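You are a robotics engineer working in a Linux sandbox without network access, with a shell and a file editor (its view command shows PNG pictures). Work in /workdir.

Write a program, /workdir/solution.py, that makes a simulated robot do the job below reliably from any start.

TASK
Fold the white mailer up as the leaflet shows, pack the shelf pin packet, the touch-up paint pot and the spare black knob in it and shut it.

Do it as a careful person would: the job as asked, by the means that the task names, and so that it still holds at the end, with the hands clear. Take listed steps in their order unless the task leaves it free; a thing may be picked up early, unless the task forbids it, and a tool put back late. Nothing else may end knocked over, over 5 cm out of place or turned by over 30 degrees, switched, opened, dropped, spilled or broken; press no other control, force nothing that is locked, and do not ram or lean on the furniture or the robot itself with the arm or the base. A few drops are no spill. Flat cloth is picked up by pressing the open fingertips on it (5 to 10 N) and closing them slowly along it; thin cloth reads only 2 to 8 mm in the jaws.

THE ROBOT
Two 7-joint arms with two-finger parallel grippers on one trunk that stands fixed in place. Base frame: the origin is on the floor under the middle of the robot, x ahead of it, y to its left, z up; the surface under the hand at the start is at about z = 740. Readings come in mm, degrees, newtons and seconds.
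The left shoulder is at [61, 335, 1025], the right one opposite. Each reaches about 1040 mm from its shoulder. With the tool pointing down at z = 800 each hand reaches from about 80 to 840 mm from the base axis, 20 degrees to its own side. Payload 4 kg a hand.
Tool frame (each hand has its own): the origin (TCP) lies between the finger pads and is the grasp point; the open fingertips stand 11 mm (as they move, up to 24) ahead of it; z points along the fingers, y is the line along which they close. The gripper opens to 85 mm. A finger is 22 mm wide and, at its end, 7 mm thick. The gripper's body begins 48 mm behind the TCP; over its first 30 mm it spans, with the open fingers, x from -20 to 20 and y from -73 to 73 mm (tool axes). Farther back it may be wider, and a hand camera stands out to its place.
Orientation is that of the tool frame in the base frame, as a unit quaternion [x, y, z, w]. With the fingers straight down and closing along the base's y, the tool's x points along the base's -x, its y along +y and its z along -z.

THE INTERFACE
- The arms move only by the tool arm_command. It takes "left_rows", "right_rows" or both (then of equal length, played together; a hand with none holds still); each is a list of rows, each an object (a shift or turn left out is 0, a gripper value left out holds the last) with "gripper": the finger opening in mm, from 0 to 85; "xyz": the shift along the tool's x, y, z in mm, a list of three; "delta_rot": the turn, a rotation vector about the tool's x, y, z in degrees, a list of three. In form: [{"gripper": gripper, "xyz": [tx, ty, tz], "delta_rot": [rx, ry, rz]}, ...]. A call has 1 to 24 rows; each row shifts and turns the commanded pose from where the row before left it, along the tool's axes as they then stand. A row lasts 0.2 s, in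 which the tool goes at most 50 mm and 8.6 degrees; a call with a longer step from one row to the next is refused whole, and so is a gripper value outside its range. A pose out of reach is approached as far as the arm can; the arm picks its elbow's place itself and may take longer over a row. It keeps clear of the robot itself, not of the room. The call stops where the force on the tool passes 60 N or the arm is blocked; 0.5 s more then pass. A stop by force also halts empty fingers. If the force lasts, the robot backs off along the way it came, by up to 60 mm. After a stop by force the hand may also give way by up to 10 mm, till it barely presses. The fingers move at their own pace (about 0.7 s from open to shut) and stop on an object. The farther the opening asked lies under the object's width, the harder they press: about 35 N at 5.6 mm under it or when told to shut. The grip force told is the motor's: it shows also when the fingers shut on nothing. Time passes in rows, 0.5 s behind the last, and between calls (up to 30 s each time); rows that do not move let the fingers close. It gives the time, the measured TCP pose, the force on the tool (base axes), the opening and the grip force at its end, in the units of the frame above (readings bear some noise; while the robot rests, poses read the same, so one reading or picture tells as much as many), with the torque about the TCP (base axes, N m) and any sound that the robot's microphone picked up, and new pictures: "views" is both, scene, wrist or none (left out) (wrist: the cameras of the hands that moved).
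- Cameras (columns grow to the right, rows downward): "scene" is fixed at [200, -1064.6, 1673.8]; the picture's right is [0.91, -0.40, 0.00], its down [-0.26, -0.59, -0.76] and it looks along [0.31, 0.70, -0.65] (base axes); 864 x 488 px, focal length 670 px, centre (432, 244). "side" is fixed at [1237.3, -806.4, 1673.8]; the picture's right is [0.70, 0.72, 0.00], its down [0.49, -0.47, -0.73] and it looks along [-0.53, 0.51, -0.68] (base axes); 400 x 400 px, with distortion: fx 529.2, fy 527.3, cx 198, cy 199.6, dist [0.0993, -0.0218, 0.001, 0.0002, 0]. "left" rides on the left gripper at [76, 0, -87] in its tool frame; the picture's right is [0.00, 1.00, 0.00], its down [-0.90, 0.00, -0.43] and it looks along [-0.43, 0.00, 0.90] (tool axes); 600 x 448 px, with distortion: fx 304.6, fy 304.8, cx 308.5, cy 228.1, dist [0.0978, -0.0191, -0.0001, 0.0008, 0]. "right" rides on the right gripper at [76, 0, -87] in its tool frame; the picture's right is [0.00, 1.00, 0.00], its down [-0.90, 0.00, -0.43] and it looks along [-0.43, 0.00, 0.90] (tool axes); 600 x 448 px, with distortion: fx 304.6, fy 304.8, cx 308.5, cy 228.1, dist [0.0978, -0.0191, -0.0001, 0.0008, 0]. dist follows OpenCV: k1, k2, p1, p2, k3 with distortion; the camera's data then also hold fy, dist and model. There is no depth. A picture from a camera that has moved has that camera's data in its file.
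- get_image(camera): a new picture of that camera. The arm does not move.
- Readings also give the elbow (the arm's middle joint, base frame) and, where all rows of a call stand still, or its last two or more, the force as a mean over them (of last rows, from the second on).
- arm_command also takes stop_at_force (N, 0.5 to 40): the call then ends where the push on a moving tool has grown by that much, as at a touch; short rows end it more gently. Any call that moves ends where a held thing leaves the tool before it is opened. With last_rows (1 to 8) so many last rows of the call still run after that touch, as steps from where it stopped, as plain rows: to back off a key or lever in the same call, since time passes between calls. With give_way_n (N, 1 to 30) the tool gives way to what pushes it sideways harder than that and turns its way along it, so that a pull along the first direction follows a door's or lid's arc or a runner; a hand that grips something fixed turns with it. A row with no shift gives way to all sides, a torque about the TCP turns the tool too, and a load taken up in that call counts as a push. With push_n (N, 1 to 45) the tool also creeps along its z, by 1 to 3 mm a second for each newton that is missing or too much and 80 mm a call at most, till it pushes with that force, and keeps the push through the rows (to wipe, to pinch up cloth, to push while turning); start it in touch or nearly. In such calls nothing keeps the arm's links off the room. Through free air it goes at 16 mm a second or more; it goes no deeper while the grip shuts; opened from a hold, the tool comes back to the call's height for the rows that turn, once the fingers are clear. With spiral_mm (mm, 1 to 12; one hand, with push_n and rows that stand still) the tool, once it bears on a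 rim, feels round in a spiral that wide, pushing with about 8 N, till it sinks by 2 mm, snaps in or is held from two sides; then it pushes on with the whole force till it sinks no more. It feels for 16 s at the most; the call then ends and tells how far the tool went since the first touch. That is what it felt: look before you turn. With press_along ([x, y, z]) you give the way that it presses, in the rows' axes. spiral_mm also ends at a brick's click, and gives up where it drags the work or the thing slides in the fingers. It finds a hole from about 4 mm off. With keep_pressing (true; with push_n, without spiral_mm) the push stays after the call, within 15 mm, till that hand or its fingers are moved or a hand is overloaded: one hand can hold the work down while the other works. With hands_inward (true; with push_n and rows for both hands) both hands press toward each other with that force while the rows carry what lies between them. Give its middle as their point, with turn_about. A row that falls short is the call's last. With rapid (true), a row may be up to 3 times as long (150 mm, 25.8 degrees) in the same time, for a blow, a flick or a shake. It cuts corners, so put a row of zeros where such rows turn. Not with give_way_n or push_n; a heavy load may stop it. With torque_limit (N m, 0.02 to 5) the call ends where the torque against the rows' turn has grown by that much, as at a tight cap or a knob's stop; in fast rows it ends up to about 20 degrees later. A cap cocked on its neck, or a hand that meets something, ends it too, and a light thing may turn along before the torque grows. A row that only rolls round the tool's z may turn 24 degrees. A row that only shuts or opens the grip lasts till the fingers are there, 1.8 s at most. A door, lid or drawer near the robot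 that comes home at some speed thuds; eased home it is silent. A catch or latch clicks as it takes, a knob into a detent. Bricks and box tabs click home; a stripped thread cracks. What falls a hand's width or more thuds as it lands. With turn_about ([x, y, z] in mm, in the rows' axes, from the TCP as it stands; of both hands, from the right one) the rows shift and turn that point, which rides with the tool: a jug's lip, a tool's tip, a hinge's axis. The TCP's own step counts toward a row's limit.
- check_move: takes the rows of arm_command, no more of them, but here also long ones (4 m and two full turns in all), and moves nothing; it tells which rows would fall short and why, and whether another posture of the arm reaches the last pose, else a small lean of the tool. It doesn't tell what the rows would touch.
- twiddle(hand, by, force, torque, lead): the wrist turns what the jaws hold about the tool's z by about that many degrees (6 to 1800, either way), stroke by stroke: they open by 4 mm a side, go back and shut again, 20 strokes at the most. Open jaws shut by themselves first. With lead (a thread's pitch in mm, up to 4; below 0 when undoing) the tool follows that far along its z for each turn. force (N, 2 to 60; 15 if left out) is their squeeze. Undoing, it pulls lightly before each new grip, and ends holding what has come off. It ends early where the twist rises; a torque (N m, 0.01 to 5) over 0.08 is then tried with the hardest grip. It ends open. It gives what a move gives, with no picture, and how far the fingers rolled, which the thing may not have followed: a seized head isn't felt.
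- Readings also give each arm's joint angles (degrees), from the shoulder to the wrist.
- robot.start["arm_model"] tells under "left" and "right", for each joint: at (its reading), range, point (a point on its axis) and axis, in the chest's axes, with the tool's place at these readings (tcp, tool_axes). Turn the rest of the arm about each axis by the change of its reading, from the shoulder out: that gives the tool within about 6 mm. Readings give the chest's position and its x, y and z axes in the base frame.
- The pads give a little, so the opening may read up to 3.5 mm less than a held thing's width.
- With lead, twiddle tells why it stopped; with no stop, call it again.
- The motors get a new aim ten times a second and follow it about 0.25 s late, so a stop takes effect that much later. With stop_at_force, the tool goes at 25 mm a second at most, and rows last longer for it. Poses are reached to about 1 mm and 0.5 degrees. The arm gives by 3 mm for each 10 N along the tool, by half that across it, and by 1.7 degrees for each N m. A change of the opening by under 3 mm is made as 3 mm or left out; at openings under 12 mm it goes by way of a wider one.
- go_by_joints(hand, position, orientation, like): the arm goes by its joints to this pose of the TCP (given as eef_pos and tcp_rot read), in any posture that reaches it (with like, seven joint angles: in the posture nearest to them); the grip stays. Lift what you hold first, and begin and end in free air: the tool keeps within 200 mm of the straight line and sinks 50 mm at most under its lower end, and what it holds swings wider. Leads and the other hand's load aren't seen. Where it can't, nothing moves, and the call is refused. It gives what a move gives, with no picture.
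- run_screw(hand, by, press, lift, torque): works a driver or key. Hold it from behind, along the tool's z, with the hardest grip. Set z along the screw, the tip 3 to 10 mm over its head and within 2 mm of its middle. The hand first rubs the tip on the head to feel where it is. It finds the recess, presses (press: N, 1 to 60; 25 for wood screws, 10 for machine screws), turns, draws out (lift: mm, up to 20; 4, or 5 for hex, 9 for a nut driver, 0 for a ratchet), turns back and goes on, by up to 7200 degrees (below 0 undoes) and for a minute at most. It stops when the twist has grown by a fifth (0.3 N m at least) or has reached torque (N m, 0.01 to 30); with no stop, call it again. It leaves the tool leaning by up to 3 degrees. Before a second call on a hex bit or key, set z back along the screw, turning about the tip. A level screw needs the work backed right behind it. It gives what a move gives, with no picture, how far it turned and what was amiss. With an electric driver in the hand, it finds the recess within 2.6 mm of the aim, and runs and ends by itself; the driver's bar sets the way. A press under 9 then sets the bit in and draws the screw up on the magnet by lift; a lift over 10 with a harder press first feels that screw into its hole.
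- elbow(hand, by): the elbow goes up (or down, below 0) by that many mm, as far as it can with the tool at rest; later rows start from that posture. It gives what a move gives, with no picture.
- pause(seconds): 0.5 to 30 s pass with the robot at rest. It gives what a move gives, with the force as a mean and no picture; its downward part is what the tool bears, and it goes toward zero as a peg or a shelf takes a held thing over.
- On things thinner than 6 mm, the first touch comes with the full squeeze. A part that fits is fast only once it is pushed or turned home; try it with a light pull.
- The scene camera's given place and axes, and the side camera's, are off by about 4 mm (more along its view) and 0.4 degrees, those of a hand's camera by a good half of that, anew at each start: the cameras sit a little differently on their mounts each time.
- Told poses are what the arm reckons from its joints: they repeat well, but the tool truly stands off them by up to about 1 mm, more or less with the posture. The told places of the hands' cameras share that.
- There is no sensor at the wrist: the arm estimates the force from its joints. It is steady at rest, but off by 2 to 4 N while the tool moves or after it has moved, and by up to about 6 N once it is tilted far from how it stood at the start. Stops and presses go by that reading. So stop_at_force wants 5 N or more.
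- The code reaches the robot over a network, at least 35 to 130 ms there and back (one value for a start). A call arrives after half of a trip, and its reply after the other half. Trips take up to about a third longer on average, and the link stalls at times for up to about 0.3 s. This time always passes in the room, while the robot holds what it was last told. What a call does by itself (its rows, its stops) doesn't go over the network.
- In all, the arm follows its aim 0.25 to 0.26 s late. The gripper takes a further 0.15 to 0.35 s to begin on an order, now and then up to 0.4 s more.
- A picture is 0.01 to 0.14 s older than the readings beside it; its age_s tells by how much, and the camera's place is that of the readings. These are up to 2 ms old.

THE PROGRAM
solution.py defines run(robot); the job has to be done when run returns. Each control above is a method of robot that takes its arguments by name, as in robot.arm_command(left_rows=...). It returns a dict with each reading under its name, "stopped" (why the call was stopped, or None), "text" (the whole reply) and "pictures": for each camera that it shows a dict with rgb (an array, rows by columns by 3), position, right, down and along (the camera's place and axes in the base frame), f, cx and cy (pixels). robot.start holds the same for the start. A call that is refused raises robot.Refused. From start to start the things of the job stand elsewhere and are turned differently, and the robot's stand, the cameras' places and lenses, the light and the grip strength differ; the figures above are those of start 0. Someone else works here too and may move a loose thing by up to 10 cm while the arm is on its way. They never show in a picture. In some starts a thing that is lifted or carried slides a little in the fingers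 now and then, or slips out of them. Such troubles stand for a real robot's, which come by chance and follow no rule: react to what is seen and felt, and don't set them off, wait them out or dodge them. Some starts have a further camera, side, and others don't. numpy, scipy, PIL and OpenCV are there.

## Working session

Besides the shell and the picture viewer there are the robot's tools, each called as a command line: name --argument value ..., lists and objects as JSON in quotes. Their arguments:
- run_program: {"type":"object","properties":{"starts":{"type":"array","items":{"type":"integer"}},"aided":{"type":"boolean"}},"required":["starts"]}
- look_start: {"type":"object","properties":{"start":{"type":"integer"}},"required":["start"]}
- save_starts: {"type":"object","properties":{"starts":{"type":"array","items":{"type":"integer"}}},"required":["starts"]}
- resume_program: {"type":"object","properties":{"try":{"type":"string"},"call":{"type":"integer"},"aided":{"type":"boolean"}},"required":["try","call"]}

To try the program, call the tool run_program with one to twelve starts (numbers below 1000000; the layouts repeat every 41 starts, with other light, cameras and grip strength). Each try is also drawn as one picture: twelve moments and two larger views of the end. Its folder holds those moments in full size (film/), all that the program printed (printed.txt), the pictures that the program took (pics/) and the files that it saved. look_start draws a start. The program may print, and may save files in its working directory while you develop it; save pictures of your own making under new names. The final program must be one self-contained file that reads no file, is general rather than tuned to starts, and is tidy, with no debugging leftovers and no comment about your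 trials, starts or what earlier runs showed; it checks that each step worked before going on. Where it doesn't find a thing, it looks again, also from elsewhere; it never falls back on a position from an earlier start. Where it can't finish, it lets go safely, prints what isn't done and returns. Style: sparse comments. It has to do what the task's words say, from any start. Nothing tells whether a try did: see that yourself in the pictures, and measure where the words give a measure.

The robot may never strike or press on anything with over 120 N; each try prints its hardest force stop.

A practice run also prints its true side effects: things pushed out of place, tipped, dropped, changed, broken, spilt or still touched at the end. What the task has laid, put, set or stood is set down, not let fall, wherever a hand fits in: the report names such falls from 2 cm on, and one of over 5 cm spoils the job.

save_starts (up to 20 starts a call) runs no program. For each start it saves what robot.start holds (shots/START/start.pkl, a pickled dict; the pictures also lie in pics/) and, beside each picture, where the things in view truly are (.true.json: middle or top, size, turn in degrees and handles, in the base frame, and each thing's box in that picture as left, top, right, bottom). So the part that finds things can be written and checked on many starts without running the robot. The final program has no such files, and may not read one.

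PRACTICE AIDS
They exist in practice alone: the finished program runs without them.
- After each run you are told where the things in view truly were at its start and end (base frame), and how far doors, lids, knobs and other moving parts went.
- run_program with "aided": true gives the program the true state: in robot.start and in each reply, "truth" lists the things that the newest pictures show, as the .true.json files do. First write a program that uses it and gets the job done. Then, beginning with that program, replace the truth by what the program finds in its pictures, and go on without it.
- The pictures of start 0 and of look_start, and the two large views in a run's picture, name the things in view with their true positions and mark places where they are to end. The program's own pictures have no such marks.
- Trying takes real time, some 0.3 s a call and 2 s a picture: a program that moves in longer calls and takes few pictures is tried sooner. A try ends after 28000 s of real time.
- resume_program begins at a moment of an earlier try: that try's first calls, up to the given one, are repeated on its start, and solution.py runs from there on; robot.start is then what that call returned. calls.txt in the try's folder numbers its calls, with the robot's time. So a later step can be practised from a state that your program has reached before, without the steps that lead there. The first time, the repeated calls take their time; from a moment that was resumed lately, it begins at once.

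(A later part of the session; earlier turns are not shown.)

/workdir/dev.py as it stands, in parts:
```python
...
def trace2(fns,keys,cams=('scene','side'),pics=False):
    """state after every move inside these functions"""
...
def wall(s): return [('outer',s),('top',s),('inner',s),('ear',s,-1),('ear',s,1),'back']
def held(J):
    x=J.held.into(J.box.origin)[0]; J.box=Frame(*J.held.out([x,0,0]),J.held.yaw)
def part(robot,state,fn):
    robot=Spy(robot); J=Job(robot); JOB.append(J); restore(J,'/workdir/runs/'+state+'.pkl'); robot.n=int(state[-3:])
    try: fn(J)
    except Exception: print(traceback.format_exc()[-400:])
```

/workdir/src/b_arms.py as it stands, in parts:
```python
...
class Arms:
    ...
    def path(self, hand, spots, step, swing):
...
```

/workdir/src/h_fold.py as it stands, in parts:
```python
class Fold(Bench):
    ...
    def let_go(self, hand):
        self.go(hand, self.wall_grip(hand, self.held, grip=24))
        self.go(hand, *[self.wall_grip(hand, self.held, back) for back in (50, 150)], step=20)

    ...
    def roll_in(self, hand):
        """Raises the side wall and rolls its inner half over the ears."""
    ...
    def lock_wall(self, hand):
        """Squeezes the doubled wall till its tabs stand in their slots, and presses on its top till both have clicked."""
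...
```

```bash
cd /workdir && cat src/h_fold.py
```

```text
class Fold(Bench):
    """The folds, in the mailer's frame: X to its right, Y toward the lid."""
    held, lean = None, 0

    def router(self):
        return Router(self.table, self.things, self.folds)

    def flat_wishes(self, *zones):
        near = self.table.near
        return (near + 165, near + 180, 625), (-260, -130, 40), zones

    def stroke(self, router, frames, ends):
        """Fingertip spots that drag the mailer by two of its points through as many of the frames as they can."""
        start, table, pivot = self.box, self.table, (ends[0] + ends[1]) / 2
        stroke = []
        for frame in [start] + frames:
            # The card slips under the fingers, so they go farther than it has to.
            middle = start.out(pivot) + (frame.out(pivot) - start.out(pivot)) / 0.8
            tips = middle + (ends - pivot) @ turn(UP, start.yaw + (frame.yaw - start.yaw) / 0.68).T
            if abs(wrap(bearing_of(tips[0] - tips[1]) - 90)) > 52 or np.linalg.norm(tips - start.out(ends), axis=1).max() > 150:
                break
            atts = [aim(90 * SIDE[hand], 120 * SIDE[hand], 24) for hand in HANDS]
            spots = {hand: Spot(tip + UP * sole(att), att, grip=SHUT) for hand, tip, att in zip(HANDS, tips, atts)}
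            if (min(table.at(table.inside, tips)) < 18 or min(table.at(table.cloth, tips)) < 12
                    or min(table.at(table.standing, tips)) < 70 or max(table.at(router.solid, tips)) > 0
                    or not all(280 < np.linalg.norm(stretch(hand, spot)) < REACH for hand, spot in spots.items())):
                break
            stroke.append(spots)
        return stroke

    def drag(self, router, frames):
        """Two fingertips drag the flat mailer. They press near panel corners, where it turns most easily."""
        points = [vec(*p, 3) for p in whole((72, -88), (76, -46), (76, 46), (62, 112), (60, 205), (104, -76), (104, 76), (135, 0))]
        pairs = [np.array([p, q]) for p in points for q in points if 155 < np.linalg.norm(p - q) < 300]
        pairs.sort(key=lambda ends: np.linalg.norm(ends.mean(0) - 50 * EY) - 0.5 * np.linalg.norm(ends[0] - ends[1]))
        stroke = max((self.stroke(router, frames, ends) for ends in pairs), key=len)
        if len(stroke) < 2:
            raise Failed('there is no room to drag the mailer')
        self.travel({hand: stroke[0][hand].moved(15 * UP) for hand in HANDS})
        self.arms.move({hand: [stroke[0][hand].moved(-5 * UP)] for hand in HANDS}, step=6)
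        self.arms.move({hand: [spots[hand].moved(-5 * UP) for spots in stroke[:1] * 4 + stroke] for hand in HANDS},
                       step=12, push_n=14)
        self.arms.back_off(*HANDS)

    def lay_out(self):
        """Drags the flat mailer till its lid points to the right and its front edge is free."""
        wishes = self.flat_wishes((patch(-8, 68, -158, -100), 3, 0.3), (patch(-20, 60, 265, 322), 3, 0.03))
        for strokes in range(14):
            router = self.router()
            if abs(wrap(self.box.yaw - 180)) < 7 and router.gain(self.box, 180, *wishes) < 40 + 10 * strokes:
                return
            self.drag(router, router.way(self.box, 180, *wishes))
            self.inspect('right', y=70)
        raise Failed('the flat mailer could not be turned')

    def touch(self, x, y, z, att):
        """The lowest corner of the shut fingertips at this height."""
        return self.box.spot([x, y, z + sole(att)], att, grip=SHUT)

    def bear(self, hand, force):
        """Lowers a fingertip from just over the card till it presses about this hard."""
        free = self.arms.force(hand)[2]
        for most in (9, 5, 4, 4, 3, 3):
            missing = force - (self.arms.force(hand)[2] - free)
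            if missing < 4:
                return
            self.go(hand, self.arms.shifted(hand, -UP * min(0.3 * missing + 1, most)), step=3)

    def hold_down(self, hand, x, y, att):
        self.go(hand, self.touch(x, y, 70, att), self.touch(x, y, 25, att))
        self.go(hand, self.touch(x, y, 6, att), step=5)
        self.bear(hand, 25)

    def scoop(self, hand, x, edge):
        """One finger lifts the edge by friction, the other steps under it. The camera faces the lid."""
        S, out = self.box.spot, np.sign(edge)
        first, second = vec(-11 * out, 23.75, 22.5), vec(-11 * out, -23.75, 22.5)

        def att(yaw, roll, lean):
            return turned(aim(90 - out * yaw), (EY, -roll), (EX, -out * lean))

        def at(outward, z, dx=23.75):
            return [x + dx, edge + out * outward, z]

        level = att(5, 0, 0)
        self.go(hand, S(at(10, 80), level, first, 40), S(at(10, 12), level, first))
        self.go(hand, S(at(10, -1.5), level, first), S(at(-6, -1.5), level, first), S(at(-7, 15), level, first),
                S(at(-8, 32), level, first), S(at(-8, 32), att(5, 12, 0), first), S(at(-7, 32), att(5, 12, 45), first),
                S(at(-5, 32), att(-8, 12, 45), first), S(at(-14, 18, -23.75), att(-8, 0, 45), second),
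                S(at(-14, 18, -23.75), att(0, 0, 45), second), step=4, swing=5)
        self.go(hand, *[S(at(inward, z, 0), att(0, 0, lean), vec(-11 * out, 0, 24), SHUT)
                        for inward, z, lean in ((-14, 18, 45), (-29, 31, 55))], step=4, swing=2)

    def wall_spot(self, out, x, angle, radius, lean):
        """The fingertip's upper edge on the outer face of the front (-1) or back (1) wall."""
        return self.box.spot([x, out * (56.5 + radius * cosd(angle) + 1.5 * sind(angle)),
                              1.5 + radius * sind(angle) - 1.5 * cosd(angle)],
                             aim(90, 90 * out, lean), vec(-11 * out, 0, 24))

    def push_wall(self, hand, out, x, angles, radius, leans, step=10):
        leans = np.interp(angles, [90, 140], leans)
        self.go(hand, *[self.wall_spot(out, x, a, radius, lean) for a, lean in zip(angles, leans)], step=step)

    def front_wall(self):
        """Creases are bent well past upright and held there, as the card springs back."""
        if self.folds['front'] < 30:
            self.lay_out()
        S = self.box.spot
        self.travel({'left': S([30, -135, 150], aim(90), grip=40), 'right': S([30, 170, 150], aim(90), grip=SHUT)})
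        self.hold_down('right', 30, 170, aim(90))
        self.scoop('left', 30, -114.8)
        # The card would slip off the finger if let go, so the holder slides to the base in touch with it.
        self.go('right', self.touch(30, 170, 1, aim(90)), step=3)
        self.go('right', *[self.touch(30, y, z, aim(90, 90, lean)) for y, z, lean in ((100, 1.5, 35), (55, 3, 35), (3, 7, 35))], step=8)
        self.bear('right', 22)
        self.box = Frame(*self.box.out([0, -4, 0]), self.box.yaw)
        self.push_wall('left', -1, 30, np.linspace(45, 151, 15), 47, (50, 30))
        self.folds.update({'front': 88, ('ear', 1, -1): -16, ('ear', -1, -1): -16})
        self.arms.wait(9)
        self.push_wall('left', -1, 30, np.linspace(142, 55, 9), 47, (45, 30), step=15)
        self.arms.move({h: [self.arms.shifted(h, UP * 15), self.arms.shifted(h, UP * 110)] for h in HANDS}, step=15)

    def back_wall(self):
        wishes = self.flat_wishes((patch(-20, 60, 265, 322), 3, 1))
        if self.folds['back'] < 30 and self.router().gain(self.box, 180, *wishes) > 60:
            self.take_front_wall('left')
            self.slide('left', self.router().way(self.box, 180, *wishes))
            self.let_go('left')
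            self.inspect('right', y=70)
        S, leaning = self.box.spot, aim(90, 0, 38)
        self.travel({'left': S([20, -15, 110], leaning, grip=SHUT), 'right': S([20, 290, 120], aim(90), grip=40)})
        self.hold_down('left', 20, -15, leaning)
        self.scoop('right', 20, 278)
        self.go('left', self.touch(20, -15, -1, leaning), step=3)
        self.go('left', self.touch(20, -15, 14, leaning), step=0.75)
        self.go('left', self.arms.shifted('left', UP * 30))
        self.hold_down('left', 140, 0, leaning)
        self.folds.update({'back': 87, ('ear', 1, 1): -14, ('ear', -1, 1): -14})
        self.push_wall('right', 1, 20, np.linspace(12, 100, 18), 188, (48, 48), step=20)
        self.push_wall('right', 1, 20, np.linspace(95, 68, 6), 188, (52, 52), step=20)
        self.push_wall('right', 1, 50, np.linspace(68, 146, 11), 80, (52, 32), step=14)
        free = self.arms.force('right')[2]
        for angle in range(150, 167, 4):
            self.push_wall('right', 1, 50, [angle], 80, (52, 32))
            if self.arms.force('right')[2] > free + 10:
                break
        self.arms.wait(20)
        self.push_wall('right', 1, 50, np.linspace(150, 60, 10), 80, (52, 32), step=20)
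        self.go('right', self.wall_spot(1, 50, 40, 170, 40))
        self.lift('left', 120)

    def wall_grip(self, hand, box, back=0, roll=0, grip=None):
        """Hand astride the front wall, leaning to its own side; roll raises the other side of the mailer."""
        side = SIDE[hand]
        rolled, pivot = turn(EY, side * roll), vec(side * 150, 0, 0)
        att = turned(aim(90 + 90 * side, 90 - 90 * side, self.lean), (EY, side * roll))
        at = vec(side * (42 + back * sind(self.lean)), -56.5, 32.5 + back * cosd(self.lean))
        return box.spot(pivot + rolled @ (at - pivot), att, TIP, grip)

    def pinch(self, hand, spot):
        self.go(hand, spot.moved(0, grip=0))
        if not 0.8 < self.arms.width(hand) < 7:
            raise Failed('the card is not between the fingers')

    def take_front_wall(self, hand):
        outward, self.lean = self.box.axes @ vec(0, -7, 0), 15
        self.travel({hand: self.wall_grip(hand, self.box, back=130, grip=46).moved(outward)})
        self.go(hand, self.wall_grip(hand, self.box, back=40).moved(outward))
        self.go(hand, self.wall_grip(hand, self.box).moved(outward), step=10)
        self.pinch(hand, self.wall_grip(hand, self.box))
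        self.held = self.box

    def slide(self, hand, frames):
        way = [self.wall_grip(hand, frame).moved(1.5 * UP) for frame in frames]
        self.box = self.held = frames[-1]
        self.go(hand, *way, self.wall_grip(hand, self.held), step=20, swing=5, carrying=True)

    def lean_away(self, hand):
        """Takes the wall anew, out of the other hand's way. Turning the mailer at this lean would flip the wrist."""
        self.go(hand, self.wall_grip(hand, self.held, grip=22))
        self.lean = 35
        self.go(hand, self.wall_grip(hand, self.held))
        self.pinch(hand, self.wall_grip(hand, self.held))

    def let_go(self, hand):
        self.go(hand, self.wall_grip(hand, self.held, grip=24))
        self.go(hand, *[self.wall_grip(hand, self.held, back) for back in (50, 150)], step=20)

    def flap_spot(self, hinge, angle, clear=0):
        """Fingertip on the outer face of an ear or wing folded by angle about its upright hinge."""
        side, end = np.sign(hinge[:2])
        along = vec(side * cosd(angle), -end * sind(angle), 0)
        normal = vec(side * sind(angle), end * cosd(angle), 0)
        bearing = 90 - 90 * side + side * end * np.interp(angle, [30, 150], [20, -20])
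        att = aim(bearing, bearing, 42)
        R = matrix(att)
        reach = 11 * abs(R[:, 0] @ normal) + 9.5 * abs(R[:, 1] @ normal)
        return self.box.spot(hinge + 34 * along + (1.5 + reach + clear) * normal, att, grip=SHUT)

    def fold_flap(self, hand, name, hinge, most):
        outward = self.box.axes @ vec(SIDE[hand], 0, 0)
        start = self.flap_spot(hinge, -25, 25)
        self.travel({hand: start.moved(50 * outward + 100 * UP)})
        self.go(hand, start.moved(20 * outward))
        self.go(hand, self.flap_spot(hinge, -25, 12), *[self.flap_spot(hinge, a) for a in np.linspace(-10, most, 14)], step=10)
        self.folds[name] = 95
        self.arms.wait(7)
        self.go(hand, *[self.flap_spot(hinge, a) for a in np.linspace(145, 70, 6)], step=12)
        self.go(hand, self.arms.shifted(hand, 80 * outward + 60 * UP))

    def set_lid(self, hand):
        """Leaning back, the lid lifts its ear into the side wall's way; leaning forward, it puts its wing there."""
        side = SIDE[hand]

        def at(back=0, bend=0, grip=None):
            att = turned(aim(90 - 90 * side, 90 - 90 * side, 45), (UP, side * bend), (EX, -6))
            return self.box.spot([side * (100 + back), 65 + 23 * sind(bend), 122 + back], att, TIP, grip)

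        self.travel({hand: at(100, grip=80)})
        self.go(hand, at(40))
        self.go(hand, at(), step=12)
        self.pinch(hand, at())
        self.go(hand, at(bend=16), at(bend=16), swing=4)
        self.go(hand, at(bend=10, grip=30))
        self.go(hand, at(45, 10), at(100), step=15)

    def square_ears(self, hand):
        """An ear that stands out, even a little, pins the side wall down."""
        def at(outward, z):
            bearing = 90 - 90 * SIDE[hand]
            return self.box.spot([SIDE[hand] * outward, 0, z], aim(bearing, bearing, 45), grip=26)

        self.travel({hand: at(200, 100)})
        self.go(hand, at(135, 22))
        self.go(hand, at(84, 22), at(120, 22), step=10)
        self.go(hand, at(210, 100))

    def roll_in(self, hand):
        """Raises the side wall and rolls its inner half over the ears."""
        side, holder = SIDE[hand], OTHER[hand]

        def at(outward, z, lean, grip=SHUT):
            point = vec(0, side * (grip / 2 + 3.75), fingertip(grip))
            return self.box.spot([side * outward, 0, z], aim(270, 90 - 90 * side, lean), point, grip)

        def rising(a, grip):
            return at(88.3 + 106 * cosd(a) + 6 * sind(a), 1.5 + 106 * sind(a) - 6 * cosd(a), 45, grip)

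        def rolling(a):
            return at(85 - 45 * sind(a) + 6 * cosd(a), 60 + 45 * cosd(a) + 3 * sind(a), np.interp(a, [20, 110], [45, 5]), 52)

        self.set_lid(hand)
        if self.folds['inner', side] < 30:
            self.square_ears(hand)
            self.travel({hand: at(245, 110, 45)})
            self.go(holder, *[self.wall_grip(holder, self.held, roll=r) for r in (2, 4, 6, 8)], carrying=True)
            self.go(hand, at(240, 22, 45))
            self.go(hand, at(192, 22, 45), step=10)
            self.go(holder, self.wall_grip(holder, self.held), step=5, swing=2)
            self.ease(hand, *[rising(a, SHUT) for a in range(20, 61, 8)], *[rising(60, 52)] * 3,
                      *[rising(a, 52) for a in range(68, 101, 8)], *[rolling(a) for a in range(30, 61, 10)])
        else:
            self.travel({hand: at(170, 130, 45, 52)})
            self.ease(hand, at(160, 77, 45, 52), at(62, 80, 42, 52))
        self.ease(hand, *[rolling(a) for a in range(70, 121, 10)])

    def astride(self, side, outward, z, grip=None):
        return self.box.spot([side * outward, 0, z], aim(270), grip=grip)

    def lock_wall(self, hand):
        """Squeezes the doubled wall till its tabs stand in their slots, and presses on its top till both have clicked."""
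        side = SIDE[hand]
        at = partial(self.astride, side)
        self.arms.clicks = self.tabs[side]
        self.ease(hand, at(71, 29, 44), at(74.5, 20, 37), step=3, swing=2)
        for _ in range(4):
            self.ease(hand, at(76.5, 13, 33), at(76.5, 7), step=2)
            # The tabs ride up over the base, so the fingers rise with them as they close.
            self.go(hand, at(80, 10, 26), at(83, 13, 18), step=1)
            self.go(hand, at(84, 14, 0))
            if self.arms.width(hand) < 12:
                break
        else:
            raise Failed('the tabs did not reach their slots')
        self.go(hand, at(85, 14, 24))
        self.go(hand, at(85, 80), step=20)
        # Turned across the wall, the fingertips cannot miss its inner half or get astride it.
        for y in (-12, -30, -20):
            over = self.box.spot([side * 82, y, 80], aim(270 + 38 * side), grip=SHUT)
            self.go(hand, over.moved(5 * UP), over, over)
            free = self.arms.force(hand)[2]
            self.go(hand, over.moved(-23 * UP), step=3)
            if self.arms.force(hand)[2] > free + 4:
                self.arms.press(hand, 24)
            self.tabs[side] = self.arms.clicks
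            if self.tabs[side] >= 2:
                return

    def check_hold(self, hand, ears):
        """The hold fixes the mailer's place but for a shift along the wall, and a look gives that."""
        views = [self.glance(hand, SIDE[hand] * 150, 0)]
        if not self.read_mailer(views, [[ear] for ear in ears], least=0.5):
            views += [self.glance(hand, SIDE[hand] * 190, y, at=(SIDE[hand] * 130, 0)) for y in (-80, 80)]
            if not self.read_mailer(views, [[ear] for ear in ears], least=0.4):
                raise Failed('the mailer was lost from view')
        x, y, _ = self.held.into(self.box.origin)
        if abs(x) > 20 or abs(y) > 14 or abs(wrap(self.box.yaw - self.held.yaw)) > 8:
            raise Failed('the mailer slipped')
        self.box = Frame(*self.held.out([x, 0, 0]), self.held.yaw)

    def side(self, hand):
        """Ears and wall of one side, while the other hand holds the front wall."""
        side, holder, near = SIDE[hand], OTHER[hand], self.table.near
        zones = [(patch(side * 200, side * 265, -30, 30), 3, 0), (patch(side * 85, side * 165, -130, 130), 2, 0),
                 (patch(side * 100, side * 320, -190, 60), 0.15, 0), (patch(side * -40, side * -85, -95, -50), 2, 0)]
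        self.travel({hand: self.aside(hand)})
        self.take_front_wall(holder)
        self.slide(holder, self.router().way(self.box, 90, (max(near + 90, 480), max(near + 110, 505), 550), (-330, -180, -20), zones))
        self.lean_away(holder)
        ears = [('ear', side, end) for end in (-1, 1)] if self.folds['inner', side] < 30 else []
        for tries in range(4):
            self.check_hold(hand, ears)
            flat = [ear for ear in ears if self.folds[ear] < 50]
            if not flat:
                break
            if tries == 3:
                raise Failed('an ear would not stay in')
            for ear in flat:
                self.fold_flap(hand, ear, vec(side * 85, ear[2] * 58, 18), 165 if ear[2] > 0 else 160)
        if self.folds['inner', side] < 90:
            self.roll_in(hand)
        else:
            self.travel({hand: self.astride(side, 71, 100, 44)})
        self.folds.update(dict.fromkeys(ears + ['front', 'back'] + [(part, side) for part in SIDE_WALL], 90))
        self.lock_wall(hand)
        self.let_go(holder)

    def lid_grip(self, hand, back=0, grip=None):
        """Hand astride the upright lid and its tuck flap, leaning to its own side."""
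        side = SIDE[hand]
        return self.box.spot([side * (40 + back * sind(35)), 57.5, 163 + back * cosd(35)],
                             aim(90 + 90 * side, 90 - 90 * side, 35), TIP, grip)

    def wing(self, hand):
        holder, name = OTHER[hand], ('wing', SIDE[hand])
        self.travel({hand: self.aside(hand)})
        self.travel({holder: self.lid_grip(holder, 130, 50)})
        self.go(holder, self.lid_grip(holder, 90))
        self.go(holder, self.lid_grip(holder), step=15)
        self.pinch(holder, self.lid_grip(holder))
        self.fold_flap(hand, name, vec(SIDE[hand] * 77, 57.5, 128), 165)
        self.go(holder, self.lid_grip(holder, grip=30))
        self.go(holder, self.lid_grip(holder, 90), self.lid_grip(holder, 150), step=20)
```

```bash
cd /workdir && cat src/i_pack.py src/j_shut.py src/k_job.py src/l_run.py; cat dev.py
```

```text
# How each thing is held: the hand's lean, the height of the hold and its depth on the pads.
HOLDS = {PACKET: (25, 11.5, 5), POT: (12, 20, 8), KNOB: (12, 20, 8)}
# Places in the box that the hand can reach between the lid's wings.
SLOTS = np.array([(1, 24, 3), (-25, -22, 3), (26, -22, 3)])
FLOOR = np.stack([*np.meshgrid(np.arange(-76, 77), np.arange(-50, 51)), np.full((101, 153), 22)], -1)


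def hand_points(opening):
    """Points on the outside of the hand (tool frame)."""
    half = opening / 2
    sections = [(0, -11, 11, half + 11), (22, -11, 11, half + 13), (48, -18, 18, half + 32), (89, -20, 20, 75),
                (107, -55, 100, 45), (145, -55, 100, 45), (230, -50, 50, 50)]
    return np.array([(x, y, fingertip(opening) - back) for back, low, high, wide in sections
                     for x in np.linspace(low, high, 4) for y in np.linspace(-wide, wide, 7)])


class Hold:
    """A way for the left hand to hold a thing."""

    def __init__(self, name, width, lean):
        self.name, self.width, self.lean = name, width, lean
        self.opening = width + 24

    def spot(self, place, bearing, up=0, grip=None):
        _, height, depth = HOLDS[self.name]
        return Spot(place + (height + up) * UP, aim(bearing, bearing, self.lean), vec(0, 0, fingertip(self.width) - depth), grip)


class Pack(Fold):
    load, floor, taken = None, None, np.zeros(FLOOR.shape[:2], bool)

    def turn_box(self):
        """Turns the box by its lid till its front faces the things."""
        near = self.table.near
        wishes = (near + 110, near + 130, 600), (-330, -120, -70), [(patch(-150, 150, -140, 60), 1, 0)]
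        frames = self.router().way(self.box, 180, *wishes)

        def at(frame, z=158, grip=None):
            return frame.spot([0, 57.5, z], aim(180), TIP, grip)

        self.travel({'left': self.aside('left')})
        self.travel({'right': at(self.box, 270, 50)})
        self.go('right', at(self.box, 240))
        self.go('right', at(self.box), step=15)
        self.pinch('right', at(self.box))
        self.box = frames[-1]
        self.go('right', *map(at, frames), step=15, swing=5, carrying=True)
        self.go('right', at(self.box, grip=24))
        self.go('right', at(self.box, 260), step=20)

    def look_inside(self):
        """Returns where the floor of the box has changed since it was last looked at."""
        view = self.inspect('left')
        before, self.floor = self.floor, np.log(view.read(view.rgb, view.project(self.box.out(FLOOR))) + 0.03)
        change = self.floor - (self.floor if before is None else before)
        return ndimage.binary_opening(abs(change - np.median(change, (0, 1))).max(2) > 0.2, iterations=6)

    def free_slot(self):
        return min(SLOTS, key=lambda slot: max(self.taken[np.hypot(*(FLOOR - slot).T[:2]).T < 24].sum(), 200))

    def outside(self):
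        return [name for name in SOLIDS if name not in self.packed]

    def seek(self, name):
        """Looks where the thing was last seen, then farther round."""
        places = [self.things[name].origin] if name in self.things else []
        views = []
        for place, height in [(p, 330) for p in places] + [(vec(x, y, TABLE), 450) for y in (120, -120) for x in (500, 720)]:
            views.append(self.look('left', place, height * UP))
            found = find_things(views[-2:], self.outside(), self.mailer(), self.table)
            self.things.update(found)
            if name in found:
                return
        raise Failed(f'the {name} was not found')

    def room(self, hold, place, bearing):
        """How far the hand keeps from the box, the leaflet and the other things, and from the end of its reach."""
        spot = hold.spot(place, bearing)
        points = spot.place_of(hand_points(hold.opening))
        x, y, z = self.box.into(points).T
        gaps = [np.max([abs(x) - 92, abs(y) - 62, z - np.where(y > -5, 230, 65)], 0), self.table.at(self.table.standing, points)]
        for other in self.outside():
            if other != hold.name and other in self.things:
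                gaps.append(np.maximum(np.hypot(*(points - self.things[other].origin).T[:2]) - RADIUS[other], z - 32))
        arm = np.linalg.norm(stretch('left', spot))
        return min(np.min(gaps), REACH + 22 - arm, arm - 270)

    def choose_hold(self, name):
        """The roomiest hold; a thing too far off for the usual lean gets a flatter one."""
        frame = self.things[name]
        if name == PACKET:
            ways = [(frame.yaw + 90 * k, (36, 52)[k % 2]) for k in range(4)]
        else:
            ways = [(bearing, 2 * RADIUS[name]) for bearing in range(0, 360, 15)]

        def merit(option):
            hold, bearing = option
            roll = unwound('left', aim(bearing))[0]
            return min(self.room(hold, frame.origin, bearing), 20) - 0.01 * abs(roll - 450) - 0.6 * (hold.lean - HOLDS[name][0])

        return max(((Hold(name, width, lean), bearing) for bearing, width in ways for lean in (HOLDS[name][0], 38)), key=merit)

    def hover(self, name):
        """Brings the open hand over the thing, and follows it if it has been moved."""
        for _ in range(4):
            self.seek(name)
            for _ in range(3):
                (hold, bearing), last = self.choose_hold(name), self.things[name]
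                self.travel({'left': hold.spot(last.origin, bearing, 70, hold.opening)})
                view = self.view('left')
                frame, quality = match_thing([view], [likeness(view, name, view.cover(self.mailer()))], name, last)
                if quality < 0.55:
                    break
                self.things[name] = frame
                swing = wrap(4 * (frame.yaw - last.yaw)) / 4
                if np.linalg.norm(frame.origin - last.origin) < 8 and abs(swing) < 10:
                    return hold, bearing + swing
        raise Failed(f'the {name} did not stay in view')

    def pick(self, name):
        hold, bearing = self.hover(name)
        place = self.things[name].origin
        self.go('left', hold.spot(place, bearing, 36))
        if self.go('left', hold.spot(place, bearing), step=5, stop_at_force=14):
            raise Failed(f'the fingers landed on something beside the {name}')
        self.go('left', hold.spot(place, bearing, grip=hold.width - 8))
        if self.arms.width('left') < hold.width - 6.5:
            self.go('left', hold.spot(place, bearing, grip=0))
        if self.arms.width('left') < 15:
            raise Failed(f'the {name} is not between the fingers')
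        self.load = hold, place, bearing
        self.go('left', hold.spot(place, bearing, 15), hold.spot(place, bearing, 36), step=8, carrying=True)

    def set_down(self, place, bearing, up):
        """Carries the load at this height to a place, lowers it and lets go."""
        hold, width = self.load[0], self.arms.width('left')
        self.go('left', hold.spot(place, bearing, up), step=20, swing=6, carrying=True)
        self.go('left', hold.spot(place, bearing, -1), step=5, stop_at_force=10, carrying=True)
        self.load = None
        self.go('left', self.arms.shifted('left', 0, width + 10))
        self.go('left', self.arms.shifted('left', UP * 25), self.arms.shifted('left', UP * 90), step=12)

    def stow(self, name):
        self.pick(name)
        hold, place, bearing = self.load
        if hold.lean != HOLDS[name][0]:
            nearer = [place + (SHOULDER['left'] - place) * (1, 1, 0) * 0.2 + 30 * k * EY for k in (0, -1, 1, -2, 2, -3, 3)]
            place = max(nearer, key=lambda p: min(self.room(hold, p, bearing), 30, self.table.at(self.table.inside, [p])[0] - 20))
            self.things[name] = Frame(*place, 0)
            self.set_down(place, bearing, 36)
            return self.stow(name)
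        porch, front = self.box.out([0, -125, 0]), self.box.yaw - 90
        self.go('left', hold.spot(porch, bearing, 36), hold.spot(porch, bearing, 76), hold.spot(porch, front, 76),
                step=20, swing=6, carrying=True)
        self.set_down(self.box.out(self.free_slot()), front, 73)
        self.go('left', hold.spot(porch, front, 130))


def on_tuck(lid, tuck, along, off=0):
    """Y and Z of a point on the tuck flap, at these folds of lid and flap."""
    return (56.5 - 109.6 * sind(lid) - along * sind(lid + tuck) + off * cosd(lid + tuck),
            60.6 + 109.6 * cosd(lid) + along * cosd(lid + tuck) + off * sind(lid + tuck))


class Shut(Pack):
    def backstop(self):
        """The open right hand pushes the box square and within the left hand's reach, and stays against its back."""
        x, y, _ = self.box.origin
        end = Frame(x, max(-80, 392 - math.sqrt(635 ** 2 - (x - 61) ** 2), y + 10), TABLE, 180)
        start, att, point = Frame(x, y, TABLE, 180), aim(90, 90, 42), vec(-11, 0, fingertip(76))
        self.travel({'right': start.spot([0, 190, 240], att, point, 76), 'left': self.aside('left')})
        self.go('right', start.spot([0, 90, 42], att, point))
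        self.go('right', end.spot([0, 58, 42], att, point), step=8)
        self.box = end

    def crease_tuck(self):
        def at(tuck, along=14, grip=None):
            return self.box.spot([0, *on_tuck(0, tuck, along)], aim(180, 270, tuck), TIP, grip)

        self.travel({'left': at(0, 95, 50)})
        self.go('left', at(0), step=10)
        self.pinch('left', at(0))
        self.go('left', *[at(tuck) for tuck in np.linspace(0, 80, 17)], carrying=True)
        self.folds['tuck'] = 44
        self.arms.wait(7)
        self.go('left', at(62), at(44), carrying=True)
        self.go('left', at(44, grip=30))
        self.go('left', at(44, 90), step=15)

    def tuck_in(self):
        """One finger steers the flap behind the front wall while the other presses the lid down."""
        S, opening, lean = self.box.spot, 43, 15
        att, point = aim(180, 270, lean), vec(0, -opening / 2, fingertip(opening))

        def at(lid, tuck, along, clear=0):
            y, z = on_tuck(lid, tuck, along, 1.5 + max(0, 7.5 * cosd(lid + tuck - lean)) + clear)
            return S([0, y + np.interp(tuck, [50, 110], [0, 8]), z], att, point, opening)

        lid = min(self.folds['lid'], 50)
        self.travel({'left': at(lid, 44, 28, 40)})
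        self.folds.update(lid=90, tuck=90)
        stages = [stage for stage in ((4, 58, 28), (14, 68, 29), (28, 76, 30), (42, 86, 31)) if stage[0] > lid]
        self.go('left', *[at(*stage) for stage in [(lid, 44, 28)] + stages], step=6)
        stages = (52, 100, 32), (57, 110, 31), (63, 110, 29), (69, 108, 26), (75, 104, 22)
        self.ease('left', *[at(*stage) for stage in stages], step=4, force=16)
        self.go('left', S([0, -57, 63], att, point), step=3)
        self.lift('left', 40)
        self.go('left', S([0, -40, 110], aim(180), grip=SHUT))
        self.go('left', S([0, -40, 57], aim(180)), step=5)
        self.arms.wait(3)
        self.lift('left', 100)

    def shut(self):
        self.backstop()
        if self.folds['tuck'] < 25:
            self.crease_tuck()
        self.tuck_in()
        self.go('right', self.arms.shifted('right', -30 * EY), self.arms.shifted('right', vec(0, -90, 90)), step=15)


class Job(Shut):
    def __init__(self, robot):
        super().__init__(robot)
        self.troubles = Failed, robot.Refused

    def retreat(self):
        """Puts back what is carried, lets go of the card and takes both hands away."""
        for hand in HANDS:
            self.arms.adopt(hand)
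        if self.load and self.arms.width('left') > 15:
            _, place, bearing = self.load
            self.lift('left', 30)
            self.set_down(place, bearing, 76)
        self.load = None
        for hand in HANDS:
            if self.arms.told(hand)[2] < TABLE + 240:
                self.go(hand, self.arms.shifted(hand, 0, min(self.arms.width(hand) + 14, 85)))
                self.go(hand, reachable(hand, self.arms.shifted(hand, -90 * matrix(self.arms.att[hand])[:, 2])), step=15)

    def stands(self, hand, panel, least, **where):
        self.inspect(hand, [panel], **where)
        return self.folds[panel] >= least

    def is_locked(self, hand):
        side = SIDE[hand]
        wall = [(part, side) for part in SIDE_WALL]
        self.inspect(hand, wall)
        angle = self.folds[wall[0]]
        self.folds.update(dict.fromkeys(wall, 90 if angle > 72 else 52 if angle > 22 else 0))
        if angle <= 72:
            self.tabs[side] = 0
        return self.tabs[side] >= 2

    def is_turned(self):
        self.look_inside()
        return abs(wrap(self.box.yaw - 180)) < 15

    def is_packed(self, name):
        changed = self.look_inside()
        if changed.sum() > 0.45 * math.pi * RADIUS[name] ** 2:
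            self.taken = self.taken | changed
            self.packed.add(name)
        return name in self.packed

    def is_shut(self):
        look = partial(self.stands, 'right', 'lid', 86, also=[(0, 150, 330)])
        if look():
            return True
        self.folds['tuck'] = min(self.folds['tuck'], 48)
        return look()

    def steps(self):
        """What is to be done, the action, and its check."""
        yield 'raise the front wall', self.front_wall, partial(self.stands, 'right', 'front', 68, y=70)
        yield 'raise the back wall', self.back_wall, partial(self.stands, 'left', 'back', 75)
        for hand in ('right', 'left'):
            yield f'lock the side wall on the {hand}', partial(self.side, hand), partial(self.is_locked, hand)
        for hand in ('left', 'right'):
            yield f'fold the lid wing on the {hand}', partial(self.wing, hand), partial(self.stands, hand, ('wing', SIDE[hand]), 75)
        yield 'turn the box', self.turn_box, self.is_turned
        for name in SOLIDS:
            yield f'pack the {name}', partial(self.stow, name), partial(self.is_packed, name)
        yield 'shut the lid', self.shut, self.is_shut

    def achieve(self, what, action, check):
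        for _ in range(5):
            try:
                action()
            except self.troubles as trouble:
                print(f'While trying to {what}: {trouble}')
                self.retreat()
            self.settle(*HANDS)
            if check():
                return
        raise Failed(f'five tries to {what} did not hold')


def run(robot):
    job = Job(robot)
    steps = list(job.steps())
    try:
        job.settle(*HANDS)
        job.survey()
        while steps:
            job.achieve(*steps[0])
            steps.pop(0)
        print('The mailer is folded, packed and shut.')
    except job.troubles as trouble:
        print(f'Stopped: {trouble}. Not done:', ', '.join(step[0] for step in steps))
        with suppress(*job.troubles):
            job.retreat()
    with suppress(*job.troubles):
        job.settle(*HANDS)
import glob,pickle
for f in sorted(glob.glob('/workdir/src/[a-z]_*.py')): exec(compile(open(f).read(),f,'exec'),globals())
np.set_printoptions(suppress=True,linewidth=200,precision=1)
_log=[]
def print(*a):
    if not _log: _log.append(open('log.txt','w'))
    _log[0].write(' '.join(str(x) for x in a)+'\n'); _log[0].flush()
SKIP=('time:','left_','right_','chest ','left joints','right joints','stops so far','truth')
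import traceback
def caller(): return '/'.join([f.name for f in traceback.extract_stack() if '/src/' in f.filename and f.name not in('go','move','note','<lambda>')][-2:])
class Spy:
    def __init__(s,r): s._r=r; s.start=r.start; s.Refused=r.Refused; s.n=0; s.T={}
    def __getattr__(s,k):
        f=getattr(s._r,k)
        def g(*a,**kw):
            r=f(*a,**kw); s.n+=1
            if k=='get_image':
                t=r.get('truth'); t=t['things'] if isinstance(t,dict) else t
                for x in t or []: s.T[x['name']]=x
            elif k!='check_move':
                ex=[l[:130].replace('the held thing left the tool; the commanded pose is now the measured one','left tool').replace(' hand out of reach, approached as far as the arm can',' REACH') for l in r['text'].split('\n') if l and not l.startswith(SKIP)]
                if ex and not (kw.get('stop_at_force') and r['stopped']) and (VERBOSE or not(len(ex)==1 and 'left tool' in ex[0])): print('   note #%d'%s.n,caller(),ex)
            return r
        return g
SHORT={'right':'R','left':'L','front':'f','back':'b','ear':'e','outer':'o','inner':'i','wall':'w','top':'t','lid':'lid','wing':'wing','tuck':'tuck','flap':''}
_seen={}
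def state(T):
    new={n:t['now'] for n,t in sorted(T.items()) if 'now' in t and abs(t['now']-_seen.get(n,0))>2.5}; _seen.update(new)
    return ' '.join(f"{''.join(SHORT[w] for w in n.split()[2:])}={v:.0f}" for n,v in new.items())
def truth(robot,cams=('scene','side'),tag=''):
    for c in cams:
        try: robot.get_image(camera=c)
        except robot.Refused: continue
    m=robot.T.get('white mailer',{}); print('#%d'%robot.n,tag,'box',m.get('centre'),m.get('yaw'),m.get('tilt') or '',state(robot.T))
def show(A,B,tag='',point=TIP,j=False):
    print('   ',tag,*[f"{h[0]} {B.into(A.where(h,point))} F{A.force(h)@B.axes} w{A.width(h):.0f}"+(f" j{np.round(A.now[h+'_joint angles']).astype(int)}" if j else '') for h in HANDS])
_move=Arms.move
def _m(self,ways,*a,**k):
    r=_move(self,ways,*a,**k)
    for h in ways:
        e=self.where(h)-self.told(h); F=np.linalg.norm(self.force(h))
        if np.linalg.norm(e)>6.5 and F<5 and 'back_off' not in caller() or F>38: print('   lag #%d'%self.robot.n,caller(),h,e,round(F),np.round(self.now[h+'_joint angles']).astype(int))
    return r
Arms.move=_m
_fit=fit_mailer; LAST={}
def fit_mailer(*a,**k):
    r=_fit(*a,**k); LAST['share']=r[2]; return r
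def nm(k): return k if isinstance(k,str) else k[0][0]+''.join('-+'[int(v>0)] for v in k[1:])
def dump(self):
    pickle.dump({k:v for k,v in self.__dict__.items() if k not in('robot','arms','troubles')},open('state_%03d.pkl'%self.robot.n,'wb'))
def restore(J,f): J.__dict__.update(pickle.load(open(f,'rb')))
def report(self,tag,panels=()):
    m=self.robot.T.get('white mailer'); B=self.box
    print('#%d'%self.robot.n,tag,f"{B.origin[0]:.0f},{B.origin[1]:.0f},{wrap(B.yaw):.0f} q{LAST['share']:.2f}",*[f'{nm(k)}={self.folds[k]:.0f}' for k in panels],
          *(['| err',vec(*(B.origin[:2]-m['centre'][:2]),wrap(B.yaw-m['yaw'])),state(self.robot.T)] if m else []))
    dump(self)
_read=Bench.read_mailer
def _r(self,views,panels=(),*a,**k):
    if AIDED: self.robot.get_image(camera='scene')
    keep(self,views,panels)
    r=_read(self,views,panels,*a,**k); report(self,caller().split('/')[0]+('' if r else ' NOT FOUND'),[p[0] for p in panels]); return r
Bench.read_mailer=_r; AIDED=0
_li=Pack.look_inside
def _l(self):
    r=_li(self); print('    changed',r.sum()); return r
Pack.look_inside=_l
_sv=Bench.survey
def _s(self):
    _sv(self); report(self,'survey near %d'%self.table.near); print('   ',{n:f.origin[:2].round() for n,f in self.things.items()})
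Bench.survey=_s
TN={'front':'front wall','back':'back wall','lid':'lid','tuck':'tuck flap'}
for _s,_n in((1,'right'),(-1,'left')):
    TN.update({('outer',_s):_n+' outer wall',('top',_s):_n+' wall top',('inner',_s):_n+' inner wall',('wing',_s):_n+' lid wing',('ear',_s,-1):_n+' front ear',('ear',_s,1):_n+' back ear'})
def true_folds(T): return {k:T['white mailer '+n]['now'] for k,n in TN.items() if 'white mailer '+n in T}
def oracle():
    def _o(self,views,panels=(),*a,**k):
        R=self.robot; R.get_image(camera='scene'); T=R.T; m=T['white mailer']
        keep(self,views,panels)
        self.box=Frame(*m['centre'][:2],TABLE,m['yaw']); self.folds.update({k:v for k,v in true_folds(T).items() if k in sum(panels,[]) or k=='back'})
        print('#%d'%R.n,caller().split('/')[0],m['centre'][:2],m['yaw'],state(T)); dump(self)
        return True
    Bench.read_mailer=_o
def keep(self,views,panels):
    import copy
    V=[copy.copy(v) for v in views]
    for v in V: v.rgb=v.rgb.astype(np.float16); v.white=v.card=v.plain=None
    pickle.dump(dict(views=V,box=self.box,folds=dict(self.folds),panels=panels,T=dict(self.robot.T),table=self.table,things=self.things,packed=self.packed),open('read_%03d.pkl'%self.robot.n,'wb'))
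def drive(robot,first=0,state=None,last=99,tries=None):
    robot=Spy(robot); J=Job(robot); JOB.append(J)
    try:
        if state: restore(J,'/workdir/runs/'+state+'.pkl'); robot.n=int(state[-3:])
        else: J.settle(*HANDS); J.survey()
        for k,(what,action,check) in enumerate(J.steps()):
            if first<=k<=last:
                if tries==1:
                    action(); J.settle(*HANDS)
                    if not check(): print('CHECK FAILED',k,what); return
                else: J.achieve(what,action,check)
        J.settle(*HANDS); print('DONE',robot.n)
        if AIDED:
            truth(robot,tag='end'); T=robot.T; m=T['white mailer']; B=Frame(*m['centre'][:2],TABLE,m['yaw'])
            print('END',*[f'{nm(k)}={v:.0f}' for k,v in true_folds(T).items() if abs(v-90)>4.5 and k!='tuck'])
    except Exception: print(traceback.format_exc()[-600:])
def trace(*names,tol=1.0):
    m0=Arms.move; last={}
    def _t(self,ways,*a,**k):
        r=m0(self,ways,*a,**k); R=self.robot
        R.get_image(camera='scene'); f=true_folds(R.T)
        if any(abs(f[n]-last.get(n,1e9))>tol for n in names if n in f):
            last.update(f); fr=[x for x in traceback.extract_stack() if '/src/' in x.filename and x.name not in('go','move','<lambda>')][-1]
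            print('   T#%d'%R.n,fr.name,fr.lineno,'t%.0f'%self.now['time'],state(R.T),*[f'{h[0]}{np.linalg.norm(self.force(h)):.0f}N' for h in HANDS])
        return r
    Arms.move=_t
def stepwise(fn_name,keys=('lid','tuck'),cams=('scene','side')):
    g0=Bench.go
    def _g(self,hand,*spots,**o):
        if fn_name not in [f.name for f in traceback.extract_stack()]: return g0(self,hand,*spots,**o)
        ln=[f for f in traceback.extract_stack() if f.name==fn_name][-1].lineno
        for s in spots:
            r=g0(self,hand,s,**o); R=self.robot
            for c in cams:
                try: R.get_image(camera=c)
                except R.Refused: pass
            f=true_folds(R.T); m=R.T.get('white mailer',{'centre':(0,0,0),'yaw':0}); B=self.box
            print('  S#%d'%R.n,ln,'pt',B.into(self.arms.where(hand,s.point)),'F',(self.arms.force(hand)@B.axes).round(),'box',B.into(m['centre']),'%.0f'%wrap(m['yaw']-B.yaw),m.get('tilt') or '',*[f'{nm(k)}={f[k]:.0f}' for k in keys if k in f])
        return r
    Bench.go=_g
def resume(J,run):
    import os,re
    start=re.search(r'start\d+',os.getcwd()); t=J.robot.start['time']
    for d in glob.glob(f'/workdir/runs/{run}_'+(start[0] if start else '*')):
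        for l in open(d+'/calls.txt'):
            n,tt=l.split()[:2]; f=d+'/state_%03d.pkl'%int(n)
            if abs(float(tt)-t)<0.3 and os.path.exists(f): restore(J,f); J.robot.n=int(n); return
    raise Exception('no state '+os.getcwd())
def joints(tol=0):
    m0=Arms.move
    def _t(self,ways,*a,**k):
        try: return m0(self,ways,*a,**k)
        finally:
            for h in ways: print('   J#%d'%self.robot.n,caller(),h,self.told(h).round(),self.att[h].round(),np.round(self.now[h+'_joint angles']).astype(int),np.round(self.now[h+'_elbow']).astype(int))
    Arms.move=_t
_bear=Fold.bear
def _b(self,hand,force):
    z=self.arms.told(hand)[2]; f=self.arms.force(hand)[2]; _bear(self,hand,force)
    if VERBOSE: print('   bear',hand,'%.0f mm %.0f -> %.0f N'%(z-self.arms.told(hand)[2],f,self.arms.force(hand)[2]))
Fold.bear=_b; VERBOSE=0
def watch():
    m0=Arms.move; was={}
    def _t(self,ways,*a,**k):
        try: return m0(self,ways,*a,**k)
        finally:
            for h in ways:
                j=np.array(self.now[h+'_joint angles']); bad=abs(j[[0,2,4]]).max()>115 or abs(j[6])>170 or j[1]>115 or j[3]>141 or self.now[h+'_elbow'][2]<900
                if bad and not was.get(h): print('   J#%d'%self.robot.n,caller(),h,self.told(h).round(),self.att[h].round(),np.round(j).astype(int))
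                was[h]=bad
    Arms.move=_t
def trace2(fns,keys,cams=('scene','side'),pics=False):
    """state after every move inside these functions"""
    m0=Arms.move
    def _t(self,ways,*a,**k):
        st=[x for x in traceback.extract_stack() if '/src/' in x.filename and x.name in fns]
        try: return m0(self,ways,*a,**k)
        finally:
            if st:
                R=self.robot
                for c in cams:
                    try: R.get_image(camera=c)
                    except R.Refused: pass
                f=true_folds(R.T); B=JOB[0].box; m=R.T['white mailer']
                print(' T#%d'%R.n,st[-1].name[:6],st[-1].lineno,*[f'{h[0]}{B.into(self.where(h))} F{(self.force(h)@B.axes).round().astype(int)} w{self.width(h):.1f}' for h in ways],'box',B.into(m['centre']).round().astype(int),'%.0f'%wrap(m['yaw']-B.yaw),m.get('tilt') or '',*[f'{nm(k)}={f[k]:.0f}' for k in keys if k in f])
    Arms.move=_t
JOB=[]
def wall(s): return [('outer',s),('top',s),('inner',s),('ear',s,-1),('ear',s,1),'back']
def held(J):
    x=J.held.into(J.box.origin)[0]; J.box=Frame(*J.held.out([x,0,0]),J.held.yaw)
def part(robot,state,fn):
    robot=Spy(robot); J=Job(robot); JOB.append(J); restore(J,'/workdir/runs/'+state+'.pkl'); robot.n=int(state[-3:])
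    try: fn(J)
    except Exception: print(traceback.format_exc()[-400:])
```

```bash
cd /workdir && cat runs/093_start8/log.txt | cut -c1-260; ls runs/093_start8 | tr '\n' ' '; sed -n 165,215p runs/093_start8/calls.txt | cut -c1-100
```

```text
#15 survey near 432 661,-74,146 q0.98 | err [ 1.9 -0.   0.2] 
    {'shelf pin packet': array([668., 178.]), 'paint pot': array([468., 184.]), 'black knob': array([746., 178.])}
#26 lay_out 623,-46,178 q0.97 | err [1.  0.1 0.2] 
#30 lay_out 623,-46,178 q0.95 | err [ 0.7 -0.1  0.3] 
#61 stands 622,-48,178 q0.90 front=15 | err [ 1.3 -0.6  0.2] fw=84
#89 stands 627,-27,178 q0.94 front=88 | err [ 0.8 -1.   0.1] fw=93 Rfe=-33
#129 stands 632,-21,180 q0.83 back=92 | err [ 1.9 -0.2 -0.4] bw=93 Lbe=-29 Lfe=-33 Rbe=-29
#144 side 547,-136,90 q0.90 e--=-33 e-+=7 | err [ 0.4 -1.  -0.1] bw=88 fw=90
#164 side 548,-136,90 q0.98 e--=92 e-+=92 | err [ 0.5 -0.8 -0.2] bw=83 Lbe=93 Lfe=93
   lag #205 achieve/settle right [ 4.1 -8.5  5.5] 2 [  4  29  -9  65   2  85 -53]
#211 is_locked NOT FOUND 548,-136,90 q0.00 o-=90 | err [ 52.  -85.8   0. ] Lbe=90 Lfe=90 Liw=111 Low=90 Lwt=70 Rfe=3
#218 is_locked NOT FOUND 548,-136,90 q0.00 o-=90 | err [ 107.  -195.8    0. ] 
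Traceback (most recent call last):
  File "/workdir/dev.py", line 98, in drive
    else: J.achieve(what,action,check)
          ~~~~~~~~~^^^^^^^^^^^^^^^^^^^
  File "/workdir/src/k_job.py", line 75, in achieve
    if check():
       ~~~~~^^
  File "/workdir/src/k_job.py", line 29, in is_locked
    self.inspect(hand, wall)
    ~~~~~~~~~~~~^^^^^^^^^^^^
  File "/workdir/src/g_bench.py", line 134, in inspect
    raise Failed('the mailer was not found again')
dev.Failed: the mailer was not found again

calls.txt film film.png log.txt pics printed.txt read_026.pkl read_030.pkl read_061.pkl read_089.pkl read_129.pkl read_144.pkl read_164.pkl read_211.pkl read_218.pkl solution.py state_015.pkl state_026.pkl state_030.pkl state_061.pkl state_089.pkl state_129.pkl state_144.pkl state_164.pkl state_211.pkl state_218.pkl 165 421.2 s arm_command
166 425.6 s arm_command
167 426.8 s arm_command
168 428.4 s arm_command
169 430.4 s arm_command
170 432.8 s arm_command
171 434.3 s arm_command
172 437.1 s arm_command
173 439.4 s arm_command
174 440.6 s arm_command
175 443.2 s arm_command
176 444.4 s arm_command
177 449.5 s arm_command
178 450.9 s arm_command
179 452.1 s arm_command
180 453.6 s arm_command
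181 455.0 s arm_command
182 460.9 s arm_command
183 466.3 s arm_command
184 467.7 s arm_command
185 471.7 s arm_command
186 473.6 s arm_command
187 475.6 s arm_command
188 479.1 s arm_command
189 480.2 s arm_command
190 481.0 s arm_command
191 482.3 s arm_command
192 484.0 s arm_command
193 486.0 s arm_command
194 488.8 s arm_command
195 490.4 s arm_command
196 492.6 s arm_command
197 494.8 s arm_command
198 496.6 s arm_command
199 498.3 s arm_command
200 500.4 s arm_command
201 502.6 s arm_command
202 504.4 s arm_command
203 507.4 s arm_command
204 509.7 s arm_command
205 511.5 s arm_command
206 514.9 s go_by_joints
207 518.2 s go_by_joints
208 521.3 s arm_command
209 522.4 s pause
210 522.5 s get_image
211 522.6 s get_image
212 524.6 s arm_command
213 525.7 s pause
214 525.8 s get_image
215 528.2 s arm_command
```

```bash
cd /workdir && cat runs/093_start11/log.txt | cut -c1-260; ls runs/093_start11 | tr '\n' ' '
```

```text
#16 survey near 332 497,-115,-82 q0.96 | err [-0.  -0.8 -0.3] 
    {'shelf pin packet': array([712., 190.]), 'paint pot': array([641., 101.]), 'black knob': array([583., 138.])}
#26 lay_out 493,-104,-123 q0.94 | err [-0.6 -1.7  0.2] 
#37 lay_out 486,-62,-173 q0.94 | err [-0.1 -1.1  0.2] 
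#41 lay_out 487,-62,-173 q0.94 | err [ 0.9 -1.3  0.2] 
#52 lay_out 502,-43,179 q0.92 | err [ 0.2 -2.3  0.1] 
#80 stands 506,-61,-179 q0.94 front=78 | err [ 0.3 -2.3  0.1] fw=78
#92 back_wall 507,-37,-179 q0.83 | err [ 0.1 -1.3 -0.3] 
#133 stands 508,-17,-175 q0.93 back=92 | err [-0.5 -1.1 -0.3] bw=91 fw=73 Lbe=-13 lid=21 Rbe=-13
#148 side 505,-137,91 q0.95 e--=2 e-+=-20 | err [-2.  -2.2  0.9] bw=84 fw=90
#168 side 504,-165,91 q0.63 e--=92 e-+=92 | err [ -2.3 -30.4   0.9] bw=76 Lbe=86 Lfe=88
While trying to lock the side wall on the right: the mailer slipped
#178 is_locked 504,-133,92 q0.66 o-=0 | err [-0.4 -0.2 -0.3] fw=78 Llidwing=37
#193 side 500,-184,90 q0.62 e--=92 e-+=92 | err [ -4.4 -38.5   0.1] fw=90
While trying to lock the side wall on the right: the mailer slipped
#203 is_locked 501,-143,92 q0.72 o-=5 | err [ 0.1  0.1 -0.1] fw=78
#208 is_locked 500,-144,92 q0.77 o-=5 | err [-0.6 -1.3 -0.2] 
#222 side 501,-154,90 q0.96 e--=92 e-+=92 | err [ -0.6 -10.5   0.2] bw=79 fw=90
While trying to lock the side wall on the right: the card is not between the fingers
#238 is_locked 498,-143,93 q0.84 o-=0 | err [-0.  -0.8 -0.4] fw=78
#252 side 497,-182,90 q0.61 e--=92 e-+=92 | err [ -3.  -36.9   0.5] fw=90
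While trying to lock the side wall on the right: the mailer slipped
#262 is_locked 497,-143,92 q0.83 o-=0 | err [ 0.4 -0.5 -0.2] fw=78
#277 side 499,-150,90 q0.81 e--=92 e-+=92 | err [ 0.2 -4.9 -0.1] fw=90
While trying to lock the side wall on the right: the card is not between the fingers
#293 is_locked 496,-144,92 q0.94 o-=0 | err [-0.6 -1.  -0.1] fw=78
Traceback (most recent call last):
  File "/workdir/dev.py", line 98, in drive
    else: J.achieve(what,action,check)
          ~~~~~~~~~^^^^^^^^^^^^^^^^^^^
  File "/workdir/src/k_job.py", line 77, in achieve
    raise Failed(f'five tries to {what} did not hold')
dev.Failed: five tries to lock the side wall on the right did not hold

calls.txt film film.png log.txt pics printed.txt read_026.pkl read_037.pkl read_041.pkl read_052.pkl read_080.pkl read_092.pkl read_133.pkl read_148.pkl read_168.pkl read_178.pkl read_193.pkl read_203.pkl read_208.pkl read_222.pkl read_238.pkl read_252.pkl read_262.pkl read_277.pkl read_293.pkl solution.py state_016.pkl state_026.pkl state_037.pkl state_041.pkl state_052.pkl state_080.pkl state_092.pkl state_133.pkl state_148.pkl state_168.pkl state_178.pkl state_193.pkl state_203.pkl state_208.pkl state_222.pkl state_238.pkl state_252.pkl state_262.pkl state_277.pkl state_293.pkl 
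```

```bash
cd /workdir && cat > solution.py <<'E'
import sys; sys.path.insert(0,'/workdir'); import dev
from dev import *
def run(robot):
    dev.AIDED=1
    trace2(('lock_wall','let_go','roll_in'),wall(-1))
    def f(J):
        held(J); hand='right'; side=-1
        J.roll_in(hand)
        J.folds.update(dict.fromkeys([('ear',side,e) for e in (1,-1)] + ['front', 'back'] + [(part, side) for part in SIDE_WALL], 90))
        J.lock_wall(hand); J.let_go('left')
    dev.part(robot,'093_start8/state_164',f)
E
```

```text
(no output)
```

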